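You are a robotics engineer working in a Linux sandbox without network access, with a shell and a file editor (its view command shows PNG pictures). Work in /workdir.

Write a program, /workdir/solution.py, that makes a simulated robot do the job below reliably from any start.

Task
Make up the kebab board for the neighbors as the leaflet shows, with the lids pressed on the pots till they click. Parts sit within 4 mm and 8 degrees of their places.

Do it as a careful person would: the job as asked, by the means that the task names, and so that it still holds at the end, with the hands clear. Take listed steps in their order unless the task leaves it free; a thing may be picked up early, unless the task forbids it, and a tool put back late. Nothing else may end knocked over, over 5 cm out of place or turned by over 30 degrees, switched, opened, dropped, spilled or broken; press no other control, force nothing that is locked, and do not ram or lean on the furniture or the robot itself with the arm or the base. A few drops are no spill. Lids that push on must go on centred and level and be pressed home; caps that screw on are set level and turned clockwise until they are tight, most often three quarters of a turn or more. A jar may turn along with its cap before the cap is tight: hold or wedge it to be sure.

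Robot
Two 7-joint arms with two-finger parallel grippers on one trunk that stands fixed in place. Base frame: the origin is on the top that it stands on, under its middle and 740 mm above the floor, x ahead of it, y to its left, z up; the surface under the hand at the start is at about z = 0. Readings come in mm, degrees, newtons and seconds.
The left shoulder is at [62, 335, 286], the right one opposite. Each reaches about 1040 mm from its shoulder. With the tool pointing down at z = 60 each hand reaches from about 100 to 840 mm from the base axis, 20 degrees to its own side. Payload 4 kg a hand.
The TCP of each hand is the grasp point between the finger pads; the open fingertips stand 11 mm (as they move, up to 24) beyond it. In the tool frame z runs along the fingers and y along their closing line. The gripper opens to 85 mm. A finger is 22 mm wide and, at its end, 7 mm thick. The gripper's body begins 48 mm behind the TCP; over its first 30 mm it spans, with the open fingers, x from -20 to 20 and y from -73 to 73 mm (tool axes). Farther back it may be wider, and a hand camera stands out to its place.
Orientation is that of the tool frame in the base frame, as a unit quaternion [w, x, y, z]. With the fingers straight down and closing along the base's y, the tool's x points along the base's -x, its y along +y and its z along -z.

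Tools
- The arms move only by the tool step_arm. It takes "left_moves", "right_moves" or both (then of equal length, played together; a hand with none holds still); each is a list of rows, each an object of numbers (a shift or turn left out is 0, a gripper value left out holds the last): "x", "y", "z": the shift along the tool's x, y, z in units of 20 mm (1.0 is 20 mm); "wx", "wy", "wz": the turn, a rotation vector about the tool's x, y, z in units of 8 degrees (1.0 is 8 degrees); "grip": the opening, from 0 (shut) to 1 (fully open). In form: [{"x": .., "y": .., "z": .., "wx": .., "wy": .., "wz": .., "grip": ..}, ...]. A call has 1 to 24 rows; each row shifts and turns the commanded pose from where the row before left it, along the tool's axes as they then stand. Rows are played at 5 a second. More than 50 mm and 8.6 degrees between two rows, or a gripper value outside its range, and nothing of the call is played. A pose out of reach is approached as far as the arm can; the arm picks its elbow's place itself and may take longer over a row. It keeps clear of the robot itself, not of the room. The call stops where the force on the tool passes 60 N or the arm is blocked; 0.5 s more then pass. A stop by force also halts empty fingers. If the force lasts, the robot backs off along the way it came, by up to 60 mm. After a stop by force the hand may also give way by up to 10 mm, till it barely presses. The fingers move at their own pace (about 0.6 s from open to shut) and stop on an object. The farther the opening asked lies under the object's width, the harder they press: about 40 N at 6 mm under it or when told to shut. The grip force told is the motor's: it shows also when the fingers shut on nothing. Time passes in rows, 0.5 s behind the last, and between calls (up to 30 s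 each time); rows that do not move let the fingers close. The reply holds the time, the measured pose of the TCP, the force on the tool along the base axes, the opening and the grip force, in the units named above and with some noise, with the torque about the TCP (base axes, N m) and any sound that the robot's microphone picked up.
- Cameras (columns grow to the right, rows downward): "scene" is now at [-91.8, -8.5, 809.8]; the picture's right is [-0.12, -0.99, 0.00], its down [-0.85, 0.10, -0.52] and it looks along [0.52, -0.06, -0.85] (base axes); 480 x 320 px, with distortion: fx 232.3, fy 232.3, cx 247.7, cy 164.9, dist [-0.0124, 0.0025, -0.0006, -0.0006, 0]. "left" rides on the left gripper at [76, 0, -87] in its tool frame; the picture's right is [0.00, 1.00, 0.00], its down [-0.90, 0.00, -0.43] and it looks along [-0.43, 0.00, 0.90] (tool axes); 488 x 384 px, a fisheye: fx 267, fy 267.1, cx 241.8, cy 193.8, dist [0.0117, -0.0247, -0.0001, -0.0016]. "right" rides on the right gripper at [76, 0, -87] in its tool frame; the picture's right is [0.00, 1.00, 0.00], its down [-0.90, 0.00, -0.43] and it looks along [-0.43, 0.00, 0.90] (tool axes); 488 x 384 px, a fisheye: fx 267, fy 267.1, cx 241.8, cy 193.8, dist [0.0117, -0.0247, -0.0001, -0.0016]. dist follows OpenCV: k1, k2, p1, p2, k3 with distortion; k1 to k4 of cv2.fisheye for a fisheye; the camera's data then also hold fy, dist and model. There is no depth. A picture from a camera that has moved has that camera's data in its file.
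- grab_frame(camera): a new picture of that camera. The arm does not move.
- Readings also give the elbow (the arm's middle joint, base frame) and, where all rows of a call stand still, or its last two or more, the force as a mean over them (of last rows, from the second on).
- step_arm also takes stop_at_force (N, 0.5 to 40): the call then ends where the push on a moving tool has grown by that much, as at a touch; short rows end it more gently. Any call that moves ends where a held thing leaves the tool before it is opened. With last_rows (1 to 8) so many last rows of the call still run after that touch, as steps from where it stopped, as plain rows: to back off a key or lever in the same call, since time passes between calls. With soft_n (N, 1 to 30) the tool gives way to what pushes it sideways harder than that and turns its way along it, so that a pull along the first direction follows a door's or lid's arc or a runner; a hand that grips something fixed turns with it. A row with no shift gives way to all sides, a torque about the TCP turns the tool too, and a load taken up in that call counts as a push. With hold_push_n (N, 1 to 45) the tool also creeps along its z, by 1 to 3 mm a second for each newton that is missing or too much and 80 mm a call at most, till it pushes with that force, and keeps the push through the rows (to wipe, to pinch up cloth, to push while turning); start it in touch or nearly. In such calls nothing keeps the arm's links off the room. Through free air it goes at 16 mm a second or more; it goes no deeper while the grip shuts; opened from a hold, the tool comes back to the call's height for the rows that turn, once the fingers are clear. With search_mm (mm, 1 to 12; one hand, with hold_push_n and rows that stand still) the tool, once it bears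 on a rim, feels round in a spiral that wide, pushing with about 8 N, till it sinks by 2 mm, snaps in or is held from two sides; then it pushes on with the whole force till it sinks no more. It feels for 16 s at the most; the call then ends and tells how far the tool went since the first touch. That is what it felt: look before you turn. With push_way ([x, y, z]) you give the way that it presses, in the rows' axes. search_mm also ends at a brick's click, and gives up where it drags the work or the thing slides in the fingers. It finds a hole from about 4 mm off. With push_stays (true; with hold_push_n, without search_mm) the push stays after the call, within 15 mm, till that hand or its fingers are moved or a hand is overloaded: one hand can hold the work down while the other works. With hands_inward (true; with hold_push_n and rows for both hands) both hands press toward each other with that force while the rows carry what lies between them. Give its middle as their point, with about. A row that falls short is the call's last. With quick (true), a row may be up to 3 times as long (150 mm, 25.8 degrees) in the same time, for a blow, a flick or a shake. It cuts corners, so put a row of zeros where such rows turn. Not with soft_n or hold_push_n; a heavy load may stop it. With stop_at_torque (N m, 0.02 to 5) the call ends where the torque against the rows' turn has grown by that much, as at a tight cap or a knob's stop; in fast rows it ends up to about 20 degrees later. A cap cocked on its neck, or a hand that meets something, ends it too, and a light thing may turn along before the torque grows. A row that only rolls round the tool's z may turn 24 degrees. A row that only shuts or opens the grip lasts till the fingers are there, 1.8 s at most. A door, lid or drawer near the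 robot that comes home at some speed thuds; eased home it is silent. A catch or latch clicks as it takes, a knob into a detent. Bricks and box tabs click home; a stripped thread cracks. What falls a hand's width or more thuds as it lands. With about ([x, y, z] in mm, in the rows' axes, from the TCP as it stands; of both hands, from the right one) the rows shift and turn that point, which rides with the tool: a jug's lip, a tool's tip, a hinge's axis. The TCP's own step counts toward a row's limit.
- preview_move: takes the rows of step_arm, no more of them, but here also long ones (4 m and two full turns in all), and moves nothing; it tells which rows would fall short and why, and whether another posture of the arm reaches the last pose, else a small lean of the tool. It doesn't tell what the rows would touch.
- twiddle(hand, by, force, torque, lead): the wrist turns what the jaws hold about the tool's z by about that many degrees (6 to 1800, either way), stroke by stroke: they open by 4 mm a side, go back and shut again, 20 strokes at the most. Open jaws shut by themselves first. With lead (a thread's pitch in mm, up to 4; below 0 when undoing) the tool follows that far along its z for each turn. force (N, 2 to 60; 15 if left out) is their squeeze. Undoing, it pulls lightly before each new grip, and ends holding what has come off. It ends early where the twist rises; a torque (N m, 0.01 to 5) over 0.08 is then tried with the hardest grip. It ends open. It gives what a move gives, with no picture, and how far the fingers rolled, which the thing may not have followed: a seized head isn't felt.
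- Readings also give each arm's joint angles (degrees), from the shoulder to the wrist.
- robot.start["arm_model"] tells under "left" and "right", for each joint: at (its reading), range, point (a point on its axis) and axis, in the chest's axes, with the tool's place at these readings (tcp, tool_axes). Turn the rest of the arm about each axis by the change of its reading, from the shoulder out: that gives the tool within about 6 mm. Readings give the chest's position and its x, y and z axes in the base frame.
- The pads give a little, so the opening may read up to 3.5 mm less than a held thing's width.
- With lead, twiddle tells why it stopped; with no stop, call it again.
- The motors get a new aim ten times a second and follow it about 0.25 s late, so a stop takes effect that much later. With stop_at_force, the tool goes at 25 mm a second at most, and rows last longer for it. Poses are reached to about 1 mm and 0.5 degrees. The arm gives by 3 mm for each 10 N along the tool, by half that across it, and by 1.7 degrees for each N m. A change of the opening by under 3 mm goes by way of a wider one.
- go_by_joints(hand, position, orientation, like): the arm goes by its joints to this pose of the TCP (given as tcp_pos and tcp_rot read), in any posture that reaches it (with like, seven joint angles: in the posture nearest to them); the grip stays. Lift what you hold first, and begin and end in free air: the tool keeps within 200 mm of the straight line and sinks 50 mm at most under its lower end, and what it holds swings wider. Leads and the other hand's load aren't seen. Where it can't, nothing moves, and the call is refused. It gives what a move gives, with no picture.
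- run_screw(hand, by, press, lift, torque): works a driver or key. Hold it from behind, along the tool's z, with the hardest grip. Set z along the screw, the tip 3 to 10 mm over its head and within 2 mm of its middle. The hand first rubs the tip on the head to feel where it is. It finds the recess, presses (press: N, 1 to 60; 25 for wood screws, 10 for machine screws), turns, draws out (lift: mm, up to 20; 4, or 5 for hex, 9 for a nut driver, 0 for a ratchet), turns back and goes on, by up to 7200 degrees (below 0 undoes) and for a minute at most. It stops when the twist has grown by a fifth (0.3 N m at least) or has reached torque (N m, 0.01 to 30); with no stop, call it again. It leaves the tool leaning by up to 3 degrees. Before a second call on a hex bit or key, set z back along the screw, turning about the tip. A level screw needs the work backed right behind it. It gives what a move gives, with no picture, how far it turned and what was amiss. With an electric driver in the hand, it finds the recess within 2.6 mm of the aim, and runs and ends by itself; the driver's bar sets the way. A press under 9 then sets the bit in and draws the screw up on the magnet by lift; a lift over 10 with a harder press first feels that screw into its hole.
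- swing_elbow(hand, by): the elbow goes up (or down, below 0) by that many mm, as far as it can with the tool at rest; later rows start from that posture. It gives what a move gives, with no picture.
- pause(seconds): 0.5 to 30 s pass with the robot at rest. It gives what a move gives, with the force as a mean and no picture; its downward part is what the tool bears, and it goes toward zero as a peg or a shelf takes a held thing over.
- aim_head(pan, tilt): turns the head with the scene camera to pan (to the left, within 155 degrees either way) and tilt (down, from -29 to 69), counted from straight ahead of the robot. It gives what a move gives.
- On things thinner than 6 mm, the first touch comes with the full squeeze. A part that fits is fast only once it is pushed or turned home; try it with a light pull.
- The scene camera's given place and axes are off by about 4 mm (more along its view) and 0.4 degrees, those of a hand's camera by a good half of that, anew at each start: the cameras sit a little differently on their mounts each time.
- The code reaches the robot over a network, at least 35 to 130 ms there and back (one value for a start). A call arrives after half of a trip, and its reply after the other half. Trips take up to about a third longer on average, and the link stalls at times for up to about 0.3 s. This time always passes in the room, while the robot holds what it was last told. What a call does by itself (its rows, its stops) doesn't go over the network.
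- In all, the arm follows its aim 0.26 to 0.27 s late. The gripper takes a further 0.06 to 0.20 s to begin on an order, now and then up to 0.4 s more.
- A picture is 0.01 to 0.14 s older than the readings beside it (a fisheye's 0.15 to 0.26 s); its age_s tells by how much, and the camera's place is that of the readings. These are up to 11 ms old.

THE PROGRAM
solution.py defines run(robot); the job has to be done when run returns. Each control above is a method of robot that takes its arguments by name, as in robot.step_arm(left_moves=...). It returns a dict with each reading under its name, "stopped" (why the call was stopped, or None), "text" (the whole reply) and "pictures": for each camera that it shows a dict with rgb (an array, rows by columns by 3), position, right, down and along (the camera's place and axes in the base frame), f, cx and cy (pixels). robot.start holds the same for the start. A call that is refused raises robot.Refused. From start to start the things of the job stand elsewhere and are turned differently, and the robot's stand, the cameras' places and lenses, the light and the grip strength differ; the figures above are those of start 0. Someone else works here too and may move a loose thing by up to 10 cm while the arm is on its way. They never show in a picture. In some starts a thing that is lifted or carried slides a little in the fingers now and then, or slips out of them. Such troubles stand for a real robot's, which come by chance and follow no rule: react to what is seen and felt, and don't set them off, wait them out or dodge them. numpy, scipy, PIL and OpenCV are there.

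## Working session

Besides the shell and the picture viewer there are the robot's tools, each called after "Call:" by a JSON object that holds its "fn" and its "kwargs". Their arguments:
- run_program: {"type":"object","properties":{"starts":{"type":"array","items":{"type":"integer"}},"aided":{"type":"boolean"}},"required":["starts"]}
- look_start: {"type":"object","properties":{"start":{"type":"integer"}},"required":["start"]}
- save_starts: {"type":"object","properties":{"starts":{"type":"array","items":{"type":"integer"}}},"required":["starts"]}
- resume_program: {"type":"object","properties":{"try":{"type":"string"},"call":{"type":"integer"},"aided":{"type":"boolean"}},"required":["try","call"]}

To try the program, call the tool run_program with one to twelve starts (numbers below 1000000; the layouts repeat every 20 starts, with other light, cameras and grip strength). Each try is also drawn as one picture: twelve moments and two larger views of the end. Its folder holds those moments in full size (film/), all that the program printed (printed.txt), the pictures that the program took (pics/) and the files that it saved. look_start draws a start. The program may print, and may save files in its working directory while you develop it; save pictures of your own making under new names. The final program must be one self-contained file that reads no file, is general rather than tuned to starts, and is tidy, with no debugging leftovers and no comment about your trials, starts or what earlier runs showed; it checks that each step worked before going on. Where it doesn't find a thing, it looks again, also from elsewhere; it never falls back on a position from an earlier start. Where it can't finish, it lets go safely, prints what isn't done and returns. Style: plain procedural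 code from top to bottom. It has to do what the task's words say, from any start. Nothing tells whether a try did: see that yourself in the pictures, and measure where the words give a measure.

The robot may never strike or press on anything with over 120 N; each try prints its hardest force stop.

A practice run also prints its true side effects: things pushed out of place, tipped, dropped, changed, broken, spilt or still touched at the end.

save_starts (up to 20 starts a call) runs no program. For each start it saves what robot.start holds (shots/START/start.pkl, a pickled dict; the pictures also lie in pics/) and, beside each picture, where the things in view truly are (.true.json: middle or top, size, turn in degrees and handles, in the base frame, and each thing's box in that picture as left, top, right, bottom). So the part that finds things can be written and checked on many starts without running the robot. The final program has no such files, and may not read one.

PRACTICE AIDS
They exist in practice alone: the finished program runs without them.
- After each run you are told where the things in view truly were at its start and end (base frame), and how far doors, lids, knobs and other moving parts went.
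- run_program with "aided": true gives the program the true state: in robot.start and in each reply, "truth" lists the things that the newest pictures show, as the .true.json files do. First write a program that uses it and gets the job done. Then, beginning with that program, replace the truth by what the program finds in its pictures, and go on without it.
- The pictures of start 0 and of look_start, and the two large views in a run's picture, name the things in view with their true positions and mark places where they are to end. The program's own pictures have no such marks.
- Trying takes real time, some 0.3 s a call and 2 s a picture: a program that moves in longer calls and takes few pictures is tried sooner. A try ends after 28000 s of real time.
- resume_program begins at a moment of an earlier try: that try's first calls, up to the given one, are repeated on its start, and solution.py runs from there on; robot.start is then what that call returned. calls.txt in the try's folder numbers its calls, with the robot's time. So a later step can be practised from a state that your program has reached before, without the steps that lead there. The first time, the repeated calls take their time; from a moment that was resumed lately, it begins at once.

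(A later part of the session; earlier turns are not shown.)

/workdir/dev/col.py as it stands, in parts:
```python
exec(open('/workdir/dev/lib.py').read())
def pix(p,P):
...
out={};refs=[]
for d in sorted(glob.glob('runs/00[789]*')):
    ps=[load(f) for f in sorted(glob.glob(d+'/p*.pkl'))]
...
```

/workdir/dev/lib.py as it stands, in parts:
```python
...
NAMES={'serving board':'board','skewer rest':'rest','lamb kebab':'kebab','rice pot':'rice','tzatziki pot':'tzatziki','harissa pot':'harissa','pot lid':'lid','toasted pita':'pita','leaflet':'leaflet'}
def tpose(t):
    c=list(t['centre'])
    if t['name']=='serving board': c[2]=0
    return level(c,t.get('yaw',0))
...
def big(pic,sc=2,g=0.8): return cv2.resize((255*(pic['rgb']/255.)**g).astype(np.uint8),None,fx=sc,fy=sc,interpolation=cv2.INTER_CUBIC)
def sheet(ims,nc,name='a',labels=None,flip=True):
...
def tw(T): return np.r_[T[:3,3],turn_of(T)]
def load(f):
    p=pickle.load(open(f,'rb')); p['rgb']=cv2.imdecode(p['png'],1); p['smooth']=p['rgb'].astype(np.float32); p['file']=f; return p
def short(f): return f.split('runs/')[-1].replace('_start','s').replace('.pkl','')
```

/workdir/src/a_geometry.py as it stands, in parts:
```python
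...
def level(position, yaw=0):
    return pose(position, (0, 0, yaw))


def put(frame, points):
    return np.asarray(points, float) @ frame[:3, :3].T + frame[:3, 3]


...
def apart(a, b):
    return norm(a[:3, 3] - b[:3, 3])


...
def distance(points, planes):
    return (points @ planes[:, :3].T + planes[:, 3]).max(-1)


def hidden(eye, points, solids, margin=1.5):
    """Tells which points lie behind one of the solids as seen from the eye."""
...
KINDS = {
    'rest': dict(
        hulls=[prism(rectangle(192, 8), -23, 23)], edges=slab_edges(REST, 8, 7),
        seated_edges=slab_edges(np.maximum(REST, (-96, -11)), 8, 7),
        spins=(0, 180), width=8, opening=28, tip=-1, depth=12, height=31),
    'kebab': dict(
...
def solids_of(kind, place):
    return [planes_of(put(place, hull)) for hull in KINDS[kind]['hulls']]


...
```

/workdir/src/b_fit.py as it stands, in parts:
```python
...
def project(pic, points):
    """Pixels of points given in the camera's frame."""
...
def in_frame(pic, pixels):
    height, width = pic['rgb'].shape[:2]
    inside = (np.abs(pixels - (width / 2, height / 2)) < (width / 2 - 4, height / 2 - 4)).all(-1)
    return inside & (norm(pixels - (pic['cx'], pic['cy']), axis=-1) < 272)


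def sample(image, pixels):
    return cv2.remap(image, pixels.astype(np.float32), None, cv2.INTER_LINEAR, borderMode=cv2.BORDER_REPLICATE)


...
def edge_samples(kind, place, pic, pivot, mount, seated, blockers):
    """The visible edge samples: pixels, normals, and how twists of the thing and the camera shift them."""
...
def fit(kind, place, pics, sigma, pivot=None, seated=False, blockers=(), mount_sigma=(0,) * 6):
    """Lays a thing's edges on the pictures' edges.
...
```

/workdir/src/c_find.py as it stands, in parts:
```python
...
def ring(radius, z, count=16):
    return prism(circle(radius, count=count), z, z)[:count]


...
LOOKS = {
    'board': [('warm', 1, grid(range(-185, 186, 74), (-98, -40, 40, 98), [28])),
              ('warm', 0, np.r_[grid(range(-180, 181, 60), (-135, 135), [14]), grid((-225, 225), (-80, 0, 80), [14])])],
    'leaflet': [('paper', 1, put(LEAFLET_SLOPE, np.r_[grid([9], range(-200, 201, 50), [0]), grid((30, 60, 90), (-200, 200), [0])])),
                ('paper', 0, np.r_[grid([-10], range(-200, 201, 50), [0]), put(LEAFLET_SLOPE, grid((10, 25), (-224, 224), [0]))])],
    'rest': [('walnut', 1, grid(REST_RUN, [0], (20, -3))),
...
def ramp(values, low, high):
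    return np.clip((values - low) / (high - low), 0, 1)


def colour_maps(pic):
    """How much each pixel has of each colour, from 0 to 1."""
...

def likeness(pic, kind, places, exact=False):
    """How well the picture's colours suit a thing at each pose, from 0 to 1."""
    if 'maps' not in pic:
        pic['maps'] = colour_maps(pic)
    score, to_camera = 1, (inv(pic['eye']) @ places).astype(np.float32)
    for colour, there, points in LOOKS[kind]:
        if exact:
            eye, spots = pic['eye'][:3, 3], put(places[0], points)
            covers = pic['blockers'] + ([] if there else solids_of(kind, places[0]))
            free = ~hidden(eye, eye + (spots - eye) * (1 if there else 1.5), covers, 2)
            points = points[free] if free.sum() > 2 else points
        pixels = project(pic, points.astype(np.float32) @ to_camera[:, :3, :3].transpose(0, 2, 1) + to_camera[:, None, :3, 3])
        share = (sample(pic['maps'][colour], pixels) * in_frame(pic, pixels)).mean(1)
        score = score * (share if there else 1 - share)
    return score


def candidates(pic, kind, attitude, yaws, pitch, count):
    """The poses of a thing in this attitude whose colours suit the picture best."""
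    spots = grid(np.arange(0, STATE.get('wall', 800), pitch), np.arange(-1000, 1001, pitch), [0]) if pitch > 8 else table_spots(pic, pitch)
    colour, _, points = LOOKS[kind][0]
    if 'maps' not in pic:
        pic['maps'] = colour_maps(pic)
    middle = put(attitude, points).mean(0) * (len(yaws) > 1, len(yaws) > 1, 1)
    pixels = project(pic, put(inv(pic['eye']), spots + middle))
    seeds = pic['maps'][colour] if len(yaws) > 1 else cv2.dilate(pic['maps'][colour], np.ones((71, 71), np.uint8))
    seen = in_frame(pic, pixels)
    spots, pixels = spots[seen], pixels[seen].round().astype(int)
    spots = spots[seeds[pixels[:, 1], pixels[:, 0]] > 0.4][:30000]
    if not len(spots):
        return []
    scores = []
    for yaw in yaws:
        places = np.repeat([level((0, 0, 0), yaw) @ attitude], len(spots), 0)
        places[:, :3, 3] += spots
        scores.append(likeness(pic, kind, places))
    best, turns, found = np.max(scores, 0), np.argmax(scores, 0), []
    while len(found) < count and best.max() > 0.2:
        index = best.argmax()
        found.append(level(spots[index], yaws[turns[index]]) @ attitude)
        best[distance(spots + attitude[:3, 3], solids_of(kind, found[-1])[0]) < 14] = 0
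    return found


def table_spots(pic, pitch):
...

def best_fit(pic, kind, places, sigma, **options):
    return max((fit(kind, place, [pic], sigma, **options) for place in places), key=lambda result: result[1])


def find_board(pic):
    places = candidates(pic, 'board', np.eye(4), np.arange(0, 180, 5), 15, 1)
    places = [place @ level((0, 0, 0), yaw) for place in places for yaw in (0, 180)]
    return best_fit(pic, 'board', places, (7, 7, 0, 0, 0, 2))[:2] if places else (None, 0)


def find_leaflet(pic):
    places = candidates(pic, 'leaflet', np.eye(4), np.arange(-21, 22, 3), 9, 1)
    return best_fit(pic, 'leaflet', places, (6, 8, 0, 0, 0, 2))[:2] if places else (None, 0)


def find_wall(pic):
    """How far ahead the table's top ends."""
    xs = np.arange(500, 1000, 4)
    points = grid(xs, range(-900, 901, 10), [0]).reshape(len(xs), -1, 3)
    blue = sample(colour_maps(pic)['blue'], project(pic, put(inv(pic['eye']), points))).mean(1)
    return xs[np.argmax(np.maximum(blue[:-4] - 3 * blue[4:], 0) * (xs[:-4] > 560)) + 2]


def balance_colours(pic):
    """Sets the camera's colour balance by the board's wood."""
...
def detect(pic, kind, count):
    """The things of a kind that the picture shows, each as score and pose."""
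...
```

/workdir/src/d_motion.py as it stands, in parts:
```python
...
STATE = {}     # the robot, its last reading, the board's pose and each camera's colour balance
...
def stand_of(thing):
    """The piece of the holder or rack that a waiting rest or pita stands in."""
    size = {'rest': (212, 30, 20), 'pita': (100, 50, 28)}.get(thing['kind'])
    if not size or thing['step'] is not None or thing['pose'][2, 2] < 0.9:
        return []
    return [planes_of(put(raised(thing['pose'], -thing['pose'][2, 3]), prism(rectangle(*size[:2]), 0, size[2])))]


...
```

View /workdir/out/a.png

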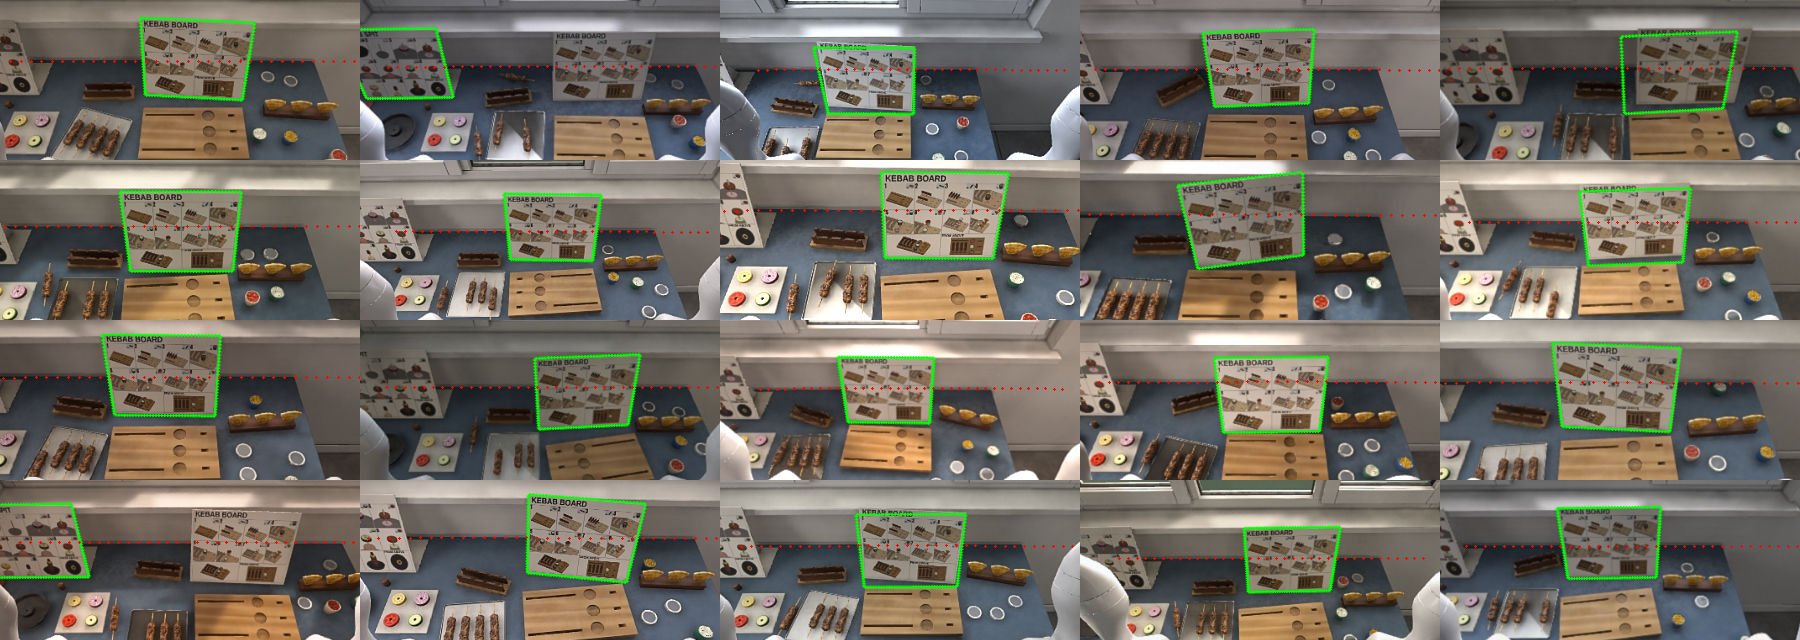

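```bash
cd /workdir; python3 - <<'E'
s=open('src/c_find.py').read()
a=s.index('def candidates'); b=s.index('def best_fit')
s=s[:a]+'''def candidates(pic, kind, attitude, yaws, pitch, count):
    """The poses of a thing in this attitude whose colours suit the picture best."""
    reach = 1000 if pic['camera'] == 'scene' else 1.2 * pic['eye'][2, 3]
    spots = np.mgrid[-reach:reach:pitch, -reach:reach:pitch, 0:1].reshape(3, -1).T
    spots = spots[norm(spots, axis=1) < reach] + pic['eye'][:3, 3] * (1, 1, 0)
    spots = spots[(spots[:, 0] > -60) & (spots[:, 0] < STATE['wall'])]
    colour, _, points = LOOKS[kind][0]
    height = put(attitude, points)[:, 2].mean()
    probes = put(attitude, points[::4]) if len(yaws) == 1 else ring(12 if pitch > 8 else 2, height, 3)
    pixels = project(pic, put(inv(pic['eye']), spots[:, None] + probes))
    spots = spots[colour_at(pic, colour, pixels).mean(1) > 0.3]
    if not len(spots):
        return []
    scores = []
    for yaw in yaws:
        places = np.repeat([level((0, 0, 0), yaw) @ attitude], len(spots), 0)
        places[:, :3, 3] += spots
        scores.append(likeness(pic, kind, places))
    best, turns, found = np.max(scores, 0), np.argmax(scores, 0), []
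    while len(found) < count and best.max() > 0.15:
        index = best.argmax()
        found.append(level(spots[index], yaws[turns[index]]) @ attitude)
        best[distance(spots + attitude[:3, 3], solids_of(kind, found[-1])[0]) < 3 * pitch] = 0
    return found


'''+s[b:]
s=s.replace('''    if 'maps' not in pic:
        pic['maps'] = colour_maps(pic)
    score, to_camera''','''    score, to_camera''')
s=s.replace('''(sample(pic['maps'][colour], pixels) * in_frame(pic, pixels)).mean(1)''','''colour_at(pic, colour, pixels).mean(1)''')
s=s.replace('''def likeness(''','''def colour_at(pic, colour, pixels):
    if 'maps' not in pic:
        pic['maps'] = colour_maps(pic)
    rows = [sample(pic['maps'][colour], pixels[first:first + 30000]) for first in range(0, len(pixels), 30000)]
    return np.concatenate(rows) * in_frame(pic, pixels)


def likeness(''')
a=s.index('def find_leaflet'); b=s.index('def find_wall')
s=s[:a]+'''def find_leaflets(pic):
    places = candidates(pic, 'leaflet', np.eye(4), np.arange(-20, 21, 4), 12, 3)
    fits = [fit('leaflet', place, [pic], (10, 10, 0, 0, 0, 3)) for place in places]
    return [(place,edges,likeness(pic, 'leaflet', place[None])[0]) for place, edges, _, _ in fits]


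'''+s[b:]
s=s.replace("sample(colour_maps(pic)['blue'], project(pic, put(inv(pic['eye']), points)))","colour_at(pic, 'blue', project(pic, put(inv(pic['eye']), points)))")
open('src/c_find.py','w').write(s)
E
cat > dev/e1.py <<'E'
exec(open('/workdir/dev/lib.py').read())
for d in sorted(glob.glob('runs/00[789]*'),key=lambda d:int(d.split('start')[1])):
    p=load(d+'/p000.pkl'); STATE.clear(); STATE.update(balance={},wall=800)
    B=tpose([t for t in p['truth'] if 'board' in t['name']][0]); t=time.time()
    F,q=find_board(p); STATE['board']=F; balance_colours(p)
    m=fit('board',B,[p],(0,)*6,mount_sigma=(4,4,6,.5,.5,.4))[3]; p['eye']=p['eye']@m
    w=find_wall(p); STATE['wall']=w
    print(short(d),tw(inv(B)@F)[[0,1,5]],round(q,2),'wall',w,*[(int(L[0,3]),int(L[1,3]-B[1,3]),int(tw(L)[5]),round(float(a),2),round(float(b),2)) for L,a,b in find_leaflets(p)],round(time.time()-t,1))
E
python3 dev/e1.py
cat > dev/e2.py <<'E'
exec(open('/workdir/dev/lib.py').read())
from multiprocessing import Pool
cv2.setNumThreads(1)
CNT=dict(rest=2,kebab=4,rice=1,tzatziki=1,harissa=1,lid=3,pita=3)
kinds=sys.argv[1:] or list(CNT)
def one(d):
    ps=[load(f) for f in sorted(glob.glob(d+'/p*.pkl'))]; STATE.clear(); STATE.update(balance={},wall=800); out=[]
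    TT={(t['name'],tuple(t['centre'])):t for p in ps for t in p['truth'] if t['name'] in NAMES}.values()
    B=STATE['board']=tpose([t for t in TT if 'board' in t['name']][0])
    for i in (0,1,8): balance_colours(ps[i])
    m=fit('board',B,[ps[0]],(0,)*6,mount_sigma=(4,4,6,.5,.5,.4))[3]; ps[0]['eye']=ps[0]['eye']@m; STATE['wall']=find_wall(ps[0])
    leaves=[s for L,a,b in find_leaflets(ps[0]) if a>.65 and b>.4 for s in solids_of('leaflet',L)]
    for i in (0,5,6,7,12,13,14,15):
        p=ps[i]; p['blockers']=p['blockers']+leaves
        for k in kinds:
            t0=time.time(); F=detect(p,k,CNT[k]); dt=time.time()-t0
            tr=[tpose(t) for t in TT if NAMES[t['name']]==k]; used=set()
            for c,e,v,P in F:
                j=int(np.argmin([apart(P,T) for T in tr])); ok=apart(P,tr[j])<(15 if i else 25) and j not in used
                if ok: used.add(j)
                out.append(dict(f=p['file'],kind=k,ok=ok,c=c,e=e,v=v,P=P,err=tw(inv(tr[j])@P),d=apart(P,tr[j]),scene=i==0,rng=apart(P,p['eye']),dt=dt,eye=p['eye']))
            for j,T in enumerate(tr):
                V=np.concatenate([put(T,h) for h in KINDS[k]['hulls']])
                if j not in used and in_frame(p,project(p,put(inv(p['eye']),V))).all() and not hidden(p['eye'][:3,3],V,p['blockers']).any() and (i==0 or norm((T-p['eye'])[:2,3])<p['eye'][2,3]):
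                    out.append(dict(f=p['file'],kind=k,ok=None,P=T,scene=i==0,c=likeness(p,k,T[None],True)[0],eye=p['eye']))
    return out
with Pool(2) as P: R=sum(P.map(one,sorted(glob.glob('runs/00[789]*'))),[])
pickle.dump(R,open('out/e2.pkl','wb'))
for k in kinds:
  for sc in (True,False):
    r=[x for x in R if x['kind']==k and x['scene']==sc]; tp=[x for x in r if x['ok']]; fp=[x for x in r if x['ok'] is not None and not x['ok']]
    pc=lambda a,q:np.percentile(a,q) if len(a) else ''
    print(k,'scene' if sc else 'hand','TP',len(tp),'c',pc([x['c'] for x in tp],[2,10,50]),'e',pc([x['e'] for x in tp],[2,10,50]),'d',pc([x['d'] for x in tp],[50,95]),'| FP',len(fp),'c',pc([x['c'] for x in fp],[50,90,100]),'e',pc([x['e'] for x in fp],[50,90,100]),'miss',sum(x['ok'] is None for x in r),'dt %.2f'%np.mean([x['dt'] for x in tp]), 'flips %d'%sum(abs(x['err'][5])>90 for x in tp) if k=='kebab' else '')
E
time OMP_NUM_THREADS=1 OPENBLAS_NUM_THREADS=1 python3 dev/e2.py
```

```text
007s0 [ 2.09 -3.2  -0.8 ] 0.84 wall 728 (515, 0, -2, 0.69, 0.73) (463, 1, 0, 0.56, 0.58) (731, 450, 0, 0.47, 0.51) 1.4
007s1 [-4.58  2.69 -0.27] 0.8 wall 728 (519, 889, 0, 0.77, 0.67) (504, -6, 0, 0.77, 0.69) (195, 408, 3, 0.54, 0.31) 1.4
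008s2 [-9.09  4.44 -0.29] 0.83 wall 732 (462, 2, -3, 0.85, 0.51) (739, -433, 0, 0.39, 0.47) (73, 312, -19, 0.38, 0.6) 1.2
008s3 [-4.61  3.34 -0.35] 0.86 wall 680 (472, -22, 3, 0.71, 0.96) (59, 421, -19, 0.37, 0.42) (460, -392, 0, 0.49, 0.44) 1.2
008s4 [-5.77  4.97  0.03] 0.8 wall 676 (471, -38, 0, 0.7, 0.74) (66, -285, 15, 0.33, 0.65) (682, 373, 0, 0.48, 0.6) 1.5
008s5 [-11.04  -0.69   0.26] 0.82 wall 688 (442, -15, 0, 0.86, 0.66) (690, 462, 0, 0.47, 0.69) (393, -426, 0, 0.41, 0.22) 1.2
008s6 [-5.19  4.11 -0.21] 0.84 wall 724 (523, 7, 0, 0.75, 0.82) (218, 401, 0, 0.48, 0.57) (467, -40, 3, 0.5, 0.64) 1.4
008s7 [-11.53  10.8   -0.57] 0.83 wall 728 (485, -10, 0, 0.82, 0.93) (736, 432, 0, 0.47, 0.63) (67, 616, -17, 0.37, 0.61) 1.3
008s8 [-4.   -2.14 -0.49] 0.84 wall 736 (483, -33, 9, 0.82, 0.92) (732, 457, 0, 0.46, 0.69) (444, -16, 0, 0.62, 0.33) 1.3
008s9 [-1.84  7.3  -0.43] 0.8 wall 724 (508, -23, 2, 0.73, 0.63) (731, 444, 0, 0.46, 0.47) (61, 504, -15, 0.4, 0.58) 1.3
008s10 [-6.64  4.9  -0.25] 0.84 wall 724 (514, 5, 0, 0.75, 0.86) (64, 422, -13, 0.39, 0.58) (459, 9, 0, 0.62, 0.39) 1.3
009s11 [ 2.18 -0.88  0.17] 0.82 wall 724 (474, 37, 3, 0.82, 0.97) (72, 703, -20, 0.35, 0.7) (70, -302, 20, 0.3, 0.66) 1.4
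009s12 [-14.85   3.97  -0.29] 0.81 wall 740 (499, 3, 0, 0.73, 0.53) (495, -292, -8, 0.45, 0.23) (521, 687, 2, 0.52, 0.38) 1.5
009s13 [-4.97  4.74  0.3 ] 0.81 wall 736 (435, 11, 0, 0.83, 0.75) (738, 466, 0, 0.47, 0.74) (252, 624, -11, 0.43, 0.36) 1.5
009s14 [-1.94  2.42  0.18] 0.8 wall 676 (438, 10, -3, 0.8, 0.8) (65, 464, -16, 0.37, 0.56) (172, -4, 2, 0.53, 0.08) 1.3
009s15 [-4.47  0.94  0.33] 0.82 wall 740 (486, 8, -3, 0.85, 0.81) (525, 890, 0, 0.84, 0.78) (427, 28, -1, 0.57, 0.13) 1.4
009s16 [-5.42  1.94 -0.24] 0.86 wall 728 (506, -8, -6, 0.75, 0.67) (67, 618, -19, 0.34, 0.65) (57, -359, 13, 0.34, 0.44) 1.2
009s17 [-6.91  2.42  0.22] 0.86 wall 724 (501, 8, -4, 0.77, 0.56) (58, 490, -17, 0.39, 0.45) (734, 458, 0, 0.5, 0.45) 1.3
009s18 [-1.26  0.88  0.59] 0.84 wall 684 (457, -40, 0, 0.82, 0.86) (383, -95, 4, 0.48, 0.36) (116, 428, 18, 0.47, 0.4) 1.4
009s19 [0.6  2.84 0.24] 0.79 wall 724 (520, -4, 0, 0.7, 0.71) (67, 412, -16, 0.37, 0.43) (594, 242, 18, 0.47, 0.12) 1.3
rest scene TP 26 c [0.33 0.44 0.72] e [0.48 0.53 0.72] d [ 4.89 17.02] | FP 74 c [0.5  0.67 0.82] e [0.46 0.57 0.74] miss 14 dt 0.89 
rest hand TP 65 c [0.   0.45 0.94] e [0.51 0.6  0.69] d [ 0.57 11.11] | FP 515 c [0.34 0.61 0.87] e [0.39 0.49 0.73] miss 7 dt 0.54 
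kebab scene TP 60 c [0.43 0.52 0.74] e [0.56 0.67 0.73] d [ 3.16 11.59] | FP 80 c [0.44 0.56 0.64] e [0.56 0.65 0.7 ] miss 20 dt 1.99 flips 13
kebab hand TP 156 c [0.21 0.48 0.76] e [0.64 0.77 0.8 ] d [1.09 4.43] | FP 749 c [0.33 0.54 0.92] e [0.38 0.49 0.88] miss 7 dt 0.94 flips 13
rice scene TP 14 c [0.51 0.58 0.71] e [0.61 0.64 0.65] d [3.18 4.61] | FP 66 c [0.74 0.85 0.94] e [0.77 0.8  0.83] miss 6 dt 0.25 
rice hand TP 57 c [0.49 0.7  0.97] e [0.48 0.52 0.62] d [1.18 3.78] | FP 155 c [0.36 0.61 0.83] e [0.4  0.56 0.65] miss 0 dt 0.13 
tzatziki scene TP 16 c [0.33 0.43 0.66] e [0.79 0.8  0.85] d [1.91 4.63] | FP 0 c  e  miss 4 dt 0.35 
tzatziki hand TP 56 c [0.14 0.6  0.97] e [0.55 0.58 0.65] d [1.57 3.09] | FP 1 c [0.01 0.01 0.01] e [0.43 0.43 0.43] miss 0 dt 0.10 
harissa scene TP 18 c [0.46 0.57 0.74] e [0.63 0.7  0.82] d [3.71 5.87] | FP 39 c [0.25 0.45 0.75] e [0.67 0.82 0.86] miss 2 dt 0.22 
harissa hand TP 57 c [0.41 0.73 0.97] e [0.62 0.69 0.84] d [0.9  1.61] | FP 8 c [0.21 0.38 0.47] e [0.52 0.68 0.72] miss 0 dt 0.06 
lid scene TP 54 c [0.64 0.76 0.95] e [0.73 0.77 0.84] d [3.08 7.45] | FP 66 c [0.45 0.61 0.8 ] e [0.52 0.7  0.82] miss 6 dt 0.56 
lid hand TP 158 c [0.43 0.63 0.99] e [0.   0.76 0.85] d [0.64 1.94] | FP 682 c [0.33 0.48 0.94] e [0.34 0.58 0.79] miss 0 dt 0.24 
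pita scene TP 60 c [0.9  0.93 0.97] e [0.78 0.79 0.82] d [2.41 4.28] | FP 60 c [0.66 0.78 0.83] e [0.52 0.61 0.66] miss 0 dt 0.49 
pita hand TP 125 c [0.44 0.67 1.  ] e [0.43 0.55 0.69] d [2.54 8.39] | FP 631 c [0.3  0.67 0.88] e [0.39 0.55 0.75] miss 0 dt 0.26 
real	3m21.349s
user	5m54.964s
sys	0m2.530s
```

```bash
cd /workdir; cat > dev/e3.py <<'E'
exec(open('/workdir/dev/lib.py').read())
R=pickle.load(open('out/e2.pkl','rb')); by={}
for x in R: by.setdefault(x['f'],[]).append(x)
bad=[];n=0
for f,xs in by.items():
    cs=[x for x in xs if x['ok'] is not None]
    for x in cs: x['s']=x['c']*ramp(x['e'],.4,.75)*ramp(x['v'],.3,.7)
    acc=[]
    for x in sorted(cs,key=lambda x:-x['s']):
        eye=x['eye'][:3,3]; pts=put(x['P'],LOOKS[x['kind']][0][2])
        x['acc']=x['s']>.3 and hidden(eye,eye+(pts-eye)*1.5,acc).mean()<.4
        if x['acc']: acc+=solids_of(x['kind'],x['P'])+stand_of(dict(kind=x['kind'],pose=x['P'],step=None))
        n+=x['acc'] and x['ok']
        if x['acc'] and not x['ok']: bad.append(('FP',x))
        elif x['ok'] and not x['acc'] and x['v']>.9: bad.append(('LOW',x))
        elif x['ok'] and x['acc'] and not x['scene'] and (x['d']>6): bad.append(('OFF',x))
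    bad+=[('MISS',x) for x in xs if x['ok'] is None]
from collections import Counter
print(n,sorted(Counter((x['kind'],x['scene'],t) for t,x in bad).items()))
sel=[(t,x) for t,x in bad if x['scene']==(sys.argv[1]=='s') and (len(sys.argv)<3 or x['kind'] in sys.argv[2:])]
rng=np.random.default_rng(0); sel=[sel[i] for i in sorted(rng.permutation(len(sel))[:40])]
ims=[];lab=[]
for t,x in sel:
    p=load(x['f']); p['eye']=x['eye']; sc=3 if x['scene'] else 1.2; im=big(p,sc); 
    px=edge_samples(x['kind'],x['P'],p,x['P'],np.eye(4),True,[])[0]
    for u,v in px[::2]: im[int((v+.5)*sc),int((u+.5)*sc)]=(0,255,0)
    u,v=project(p,put(inv(p['eye']),x['P'][:3,3]))*sc
    ims.append(cv2.getRectSubPix(im,(230,190),(u,v))); lab.append(f"{t} {x['kind'][:4]} {short(x['f'])[3:]} c{x['c']:.2f} e{x.get('e',0):.2f}".replace('0.','.').replace('/p0','/'))
sheet(ims,8,labels=lab)
E
python3 dev/e3.py h
```

```text
837 [(('harissa', True, 'FP'), 5), (('harissa', True, 'MISS'), 2), (('kebab', False, 'LOW'), 2), (('kebab', False, 'MISS'), 7), (('kebab', True, 'FP'), 2), (('kebab', True, 'LOW'), 5), (('kebab', True, 'MISS'), 20), (('lid', False, 'LOW'), 1), (('lid', True, 'FP'), 2), (('lid', True, 'LOW'), 1), (('lid', True, 'MISS'), 6), (('pita', False, 'FP'), 4), (('pita', False, 'LOW'), 2), (('pita', False, 'OFF'), 7), (('pita', True, 'FP'), 7), (('rest', False, 'LOW'), 10), (('rest', False, 'MISS'), 7), (('rest', True, 'FP'), 1), (('rest', True, 'LOW'), 7), (('rest', True, 'MISS'), 14), (('rice', False, 'LOW'), 5), (('rice', True, 'LOW'), 1), (('rice', True, 'MISS'), 6), (('tzatziki', False, 'LOW'), 1), (('tzatziki', True, 'LOW'), 1), (('tzatziki', True, 'MISS'), 4)]
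```

View /workdir/out/a.png

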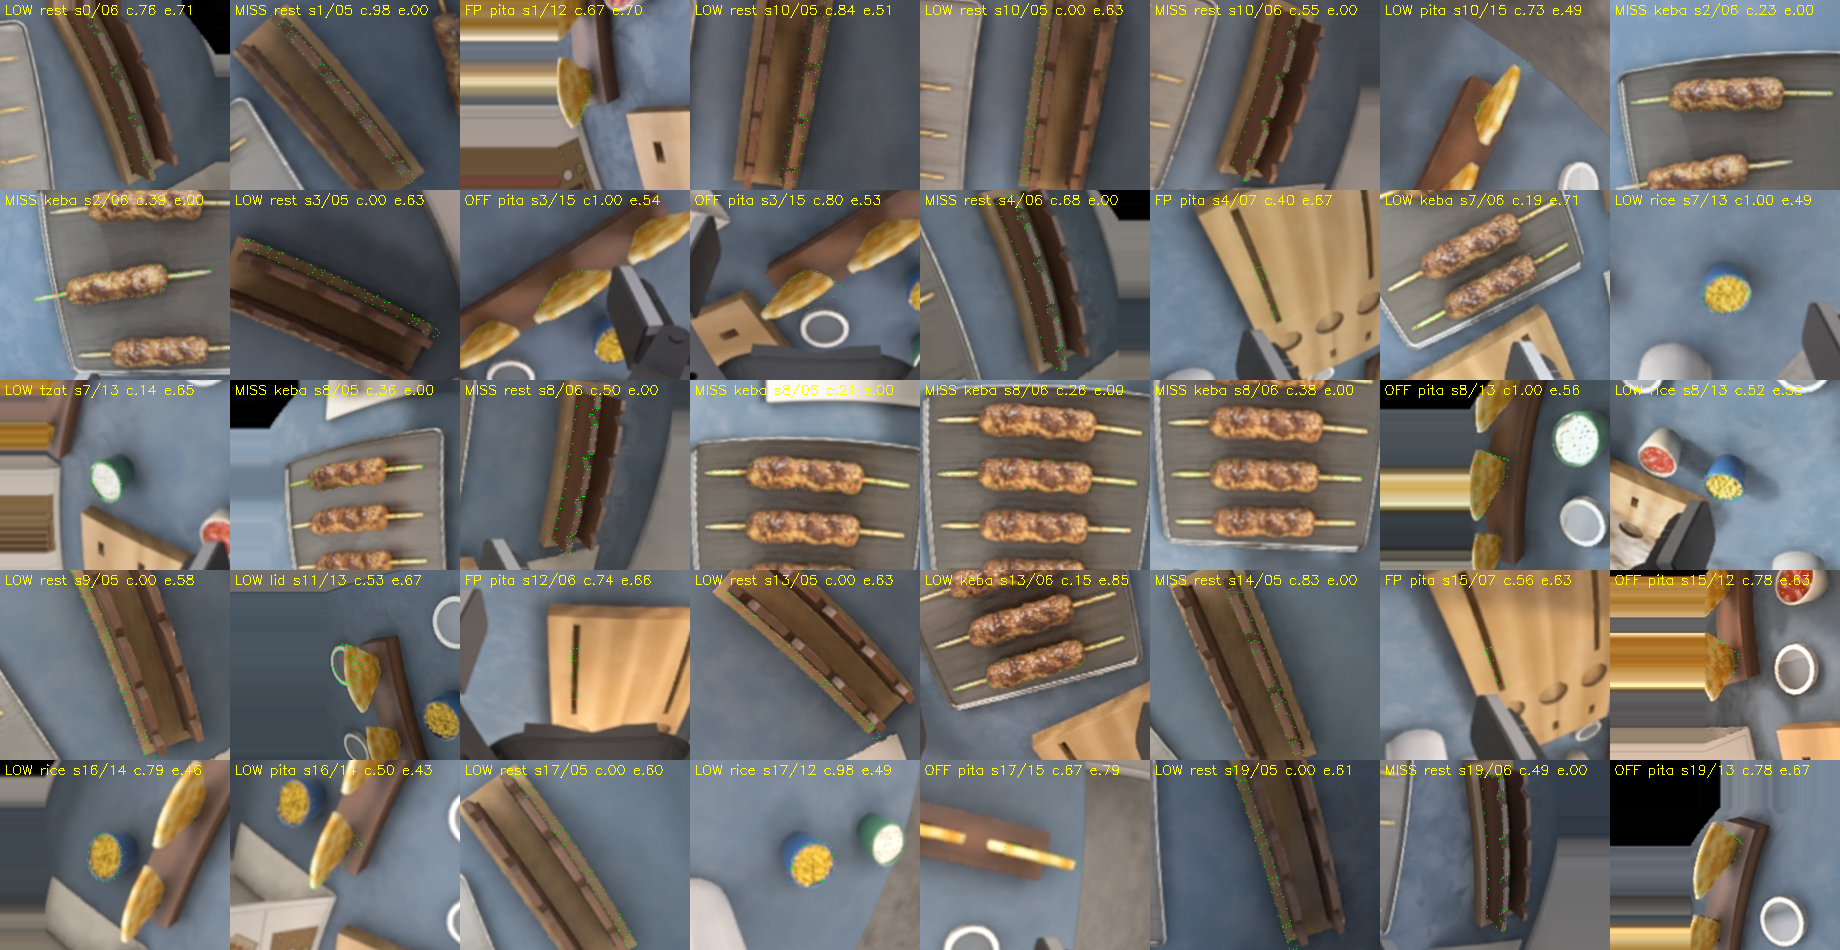

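```bash
cd /workdir && ls && ls src dev && cat src/a_geometry.py
```

```text
__pycache__
dev
out
pics
runs
shots
solution.py
src
start0
dev:
base.py
build.sh
calib0.py
cam.py
col.py
collect.py
e1.py
e2.py
e3.py
f1.py
lib.py
rec.py
sheet.py
show.py
t1.py
t2.py
t3.py
t4.py
t5.py
t6.py
t7.py

src:
a_geometry.py
b_fit.py
c_find.py
d_motion.py
"""Makes up the kebab board: rests, kebabs, pots, lids and pitas, in the leaflet's order.

Lengths are in mm and angles in degrees. A pose is a 4 x 4 matrix in the base frame.
"""
import cv2
import numpy as np
from numpy.linalg import inv, norm
from scipy import ndimage
from scipy.spatial import ConvexHull
from scipy.spatial.transform import Rotation


# ---------------------------------------------------------------- geometry

def pose(position=(0, 0, 0), turn=(0, 0, 0)):
    result = np.eye(4)
    result[:3, :3] = cv2.Rodrigues(np.radians(np.array(turn, float)))[0]
    result[:3, 3] = position
    return result


def level(position, yaw=0):
    return pose(position, (0, 0, yaw))


def put(frame, points):
    return np.asarray(points, float) @ frame[:3, :3].T + frame[:3, 3]


def raised(frame, height):
    return pose((0, 0, height)) @ frame


def turn_of(frame):
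    return Rotation.from_matrix(frame[..., :3, :3]).as_rotvec(degrees=True)


def apart(a, b):
    return norm(a[:3, 3] - b[:3, 3])


def angle(a, b):
    return np.degrees(np.arccos(np.clip(a @ b, -1, 1)))


def unit(vectors):
    return vectors / (norm(vectors, axis=-1, keepdims=True) + 1e-9)


def rectangle(length, width, x=0, y=0):
    return np.array([(-1, -1), (1, -1), (1, 1), (-1, 1)]) * (length / 2, width / 2) + (x, y)


def circle(radius, x=0, y=0, count=36):
    around = np.arange(count) * 2 * np.pi / count
    return radius * np.c_[np.cos(around), np.sin(around)] + (x, y)


def prism(polygon, low, high):
    return np.array([(x, y, z) for z in (low, high) for x, y in polygon])


def planes_of(corners):
    """The faces of the corners' convex hull, as rows of outward normal and offset."""
    return np.unique(ConvexHull(corners).equations.round(5), axis=0)


def distance(points, planes):
    return (points @ planes[:, :3].T + planes[:, 3]).max(-1)


def hidden(eye, points, solids, margin=1.5):
    """Tells which points lie behind one of the solids as seen from the eye."""
    result = np.zeros(points.shape[:-1], bool)
    for planes in solids:
        rate = (points - eye) @ planes[:, :3].T + 1e-9
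        cross = (margin - planes[:, 3] - planes[:, :3] @ eye) / rate
        enter = np.where(rate < 0, cross, 0).max(-1)
        result |= enter < np.where(rate > 0, cross, 1).min(-1)
    return result


def border(polygon, z, face, step):
    """Samples of a flat face's edge: point, tangent and the normals of the two faces that meet."""
    rows = []
    for a, b in zip(polygon, np.roll(polygon, -1, 0)):
        count = max(1, round(norm(b - a) / step))
        x, y = unit(b - a)
        for share in (np.arange(count) + 0.5) / count:
            rows.append([(*(a + share * (b - a)), z), (x, y, 0), (y, -x, 0), (0, 0, face)])
    return np.array(rows)


def slab_edges(polygon, thickness, step):
    """Edge samples of a slab that stands in the x-z plane."""
    rows = [*border(polygon, thickness / 2, 1, step), *border(polygon, -thickness / 2, -1, step)]
    sides = unit(np.roll(polygon, -1, 0) - polygon) @ [(0, -1), (1, 0)]
    for corner, before, after in zip(polygon, np.roll(sides, 1, 0), sides):
        if angle(before, after) > 25:
            for z in np.linspace(-0.3, 0.3, 4) * thickness:
                rows.append([(*corner, z), (0, 0, 1), (*before, 0), (*after, 0)])
    return put(ON_EDGE, rows)


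# ---------------------------------------------------------------- the kit

ON_EDGE = pose(turn=(90, 0, 0))
NOTCHES = [(x + side * 8.7, 23 if side else 14) for x in (75, 25, -25, -75) for side in (1, 0, -1)]
REST = np.array([(-96, -23), (96, -23), (96, 23), *NOTCHES, (-96, 23)], float)
ARC = circle(75, 0, -37.5, 72)[12:25]
PITA = np.array([(0, -37.5), *ARC])
BOARD_HOLES = [rectangle(194.3, 9.6, -92, v) for v in (-75, 75)]
BOARD_HOLES += [circle(24.7, 60, v, 24) for v in (-72, 0, 72)]
BOARD_HOLES += [rectangle(26.7, 11.9, 152.2, v) for v in (-72, 0, 72)]
LEAFLET_SLOPE = pose(turn=(0, -60, 0))

POT = dict(
    hulls=[np.r_[prism(circle(26.5, count=12), 15, 21), prism(circle(22, count=12), -21, 0)]],
    edges=np.r_[border(circle(26.4), 21, 1, 5), border(circle(23.6)[::-1], 21, 1, 5)],
    spins=range(0, 360, 15), width=52.2, opening=70, tip=0.5, depth=9, height=21)
KINDS = {
    'rest': dict(
        hulls=[prism(rectangle(192, 8), -23, 23)], edges=slab_edges(REST, 8, 7),
        seated_edges=slab_edges(np.maximum(REST, (-96, -11)), 8, 7),
        spins=(0, 180), width=8, opening=28, tip=-1, depth=12, height=31),
    'kebab': dict(
        hulls=[prism(rectangle(112, 29), -13, 14), prism(rectangle(200, 4), -2, 2)],
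        spins=(0,), width=29, opening=44, tip=-10.5, depth=9, height=16),
    'rice': POT, 'tzatziki': POT, 'harissa': POT,
    'lid': dict(
        hulls=[prism(circle(29.4, count=12), -5, 5)],
        edges=np.r_[border(circle(29.5), 5, 1, 5), border(circle(23.9)[::-1], 5, 1, 5),
                    border(circle(29.5), -5, -1, 5)],
        spins=range(0, 360, 15), width=58.7, opening=75, tip=-2.2, depth=7, height=5),
    'pita': dict(
        hulls=[put(ON_EDGE, prism([PITA[0], *ARC[::3]], -4.5, 4.5))], edges=slab_edges(PITA, 9, 5),
        seated_edges=slab_edges(np.array([(-11, -19), (11, -19), *ARC]), 9, 5),
        spins=(0, 180), width=9, opening=30, tip=9, depth=18, height=47),
    'board': dict(
        hulls=[prism(rectangle(400, 220), 0, 28)],
        edges=np.concatenate([border(rectangle(400, 220), 28, 1, 12), border(rectangle(400, 220), 0, -1, 12)]
                             + [border(hole[::-1], 28, 1, 9) for hole in BOARD_HOLES])),
    'leaflet': dict(
        hulls=[np.array([(x, y, z) for y in (-210, 210) for x, z in ((0, 0), (153, 265), (240, 0))])],
        edges=put(LEAFLET_SLOPE, border(rectangle(306, 420, 153), 0, 1, 12))),
}

# The leaflet's steps, each with its place on the board. The skewers' points lie on the rice's side.
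STEPS = [('rest', level((-92, v, 39))) for v in (75, -75)]
STEPS += [('kebab', level((u, 0, 56), 90)) for u in (-17, -67, -117, -167)]
STEPS += [(kind, level((60, v, 40))) for kind, v in (('rice', -72), ('tzatziki', 0), ('harissa', 72))]
STEPS += [('lid', level((60, v, 59))) for v in (-72, 0, 72)]
STEPS += [('pita', level((152.2, v, 47))) for v in (72, 0, -72)]


def kebab_outline(eye):
    """Points and tangents of a kebab's outline as seen from an eye given in the kebab's frame."""
    rows = []
    for side in (-1, 1):
        rows += [(x, 0, side * 14.2, 1, 0) for x in range(-40, 41, 8)]
        rows += [(x, 0, side * 2, 1, 0) for x in (*range(-87, -60, 4), *range(63, 100, 4))]
        rows += [(x, 0, side * (x + 102) / 7, 1, side / 7) for x in (-97, -94, -91)]
        rows += [(side * 42, side * 14.5 * np.cos(a), 14.5 * np.sin(a), -side * np.sin(a), np.cos(a))
                 for a in np.radians([-70, -55, -40, -25, 25, 40, 55, 70])]
    rows += [(100, 0, y, 0, 1) for y in (-0.7, 0, 0.7)]
    x, forward, sideways, run, rise = np.array(rows).T[..., None]
    axis = np.array([1.0, 0, 0])
    sight = unit(x * axis - eye)
    across = unit(np.cross(axis, sight))
    along = np.cross(sight, across)
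    return x * axis + forward * along + sideways * across, run * along + rise * across


def outline(kind, eye, seated):
    """Points and tangents of the edges that face an eye given in the thing's frame."""
    if kind == 'kebab':
        return kebab_outline(eye)
    edges = KINDS[kind].get('seated_edges' if seated else 'edges', KINDS[kind]['edges'])
    facing = ((eye - edges[:, :1]) * edges[:, 2:]).sum(-1) > 0
    return edges[facing.any(1), 0], edges[facing.any(1), 1]


def solids_of(kind, place):
    return [planes_of(put(place, hull)) for hull in KINDS[kind]['hulls']]


# ---------------------------------------------------------------- the robot's shape

HANDS = ('left', 'right')
SHOULDER = {'left': np.array([60, 330, 286.0]), 'right': np.array([60, -330, 286.0])}
UPPER_ARM, FOREARM, WRIST, OPEN = 421, 314, 310, 85
DOWN = pose(turn=(0, 180, 0))
CAMERA_MOUNT = pose((76, 0, -87), (0, -25.5, 0)) @ pose(turn=(0, 0, 90))


def tool_pose(position, yaw, lean=0):
    """A hand that points down and leans away from its camera's side; at yaw 0 that side faces the robot."""
    return level(position, yaw) @ pose(turn=(0, -lean, 0)) @ DOWN


def fingertip(gap):
    return np.interp(gap, (0, 30, 45, 60, 72, 85), (23.9, 23.6, 21.9, 19, 15.6, 10.9))


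def gripper_solids(tool, gap):
    tip, y = fingertip(gap), gap / 2
    finger = [(y, tip), (y + 7.5, tip), (y + 15, tip - 20), (y + 15, tip - 42), (y, tip - 42)]
    links = [(y + 1, tip - 41), (y + 13, tip - 40), (y + 30, tip - 47), (66, tip - 84), (66, -100), (7, -100), (7, -76)]
    blocks = [[(a * half, b * y, z) for a in (-1, 1) for y, z in shape]
              for b in (-1, 1) for half, shape in ((11, finger), (19, links))]
    blocks.append(prism(rectangle(76, 60), -100, -68))
    return [planes_of(put(tool, block)) for block in blocks]


def hand_balls(gap):
    """The hand, its camera and the wrist as balls (x, y, z, radius) in the tool frame."""
    tip, y = fingertip(gap), gap / 2
    balls = []
    for side in (-1, 1):
        balls += [(x, side * (y + 4), tip - 4, 4) for x in (-7, 0, 7)]
        balls += [(x, side * (y + out), tip - back, out) for x in (-5, 5) for out, back in ((6, 13), (8, 24), (8, 36))]
        balls += [(x, side * out, tip - back, 14) for x in (-6, 6) for out, back in ((y + 14, 54), (y / 2 + 35, 72), (52, 94))]
        balls += [(80, side * out, -97, 23) for out in (10, 32)]
    balls += [(0, 0, z, 42) for z in (-108, -140)] + [(45, 0, -130, 25)]
    balls += [(0, 0, z, 48) for z in range(-170, -WRIST - 1, -35)]
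    return np.array(balls, float)
```

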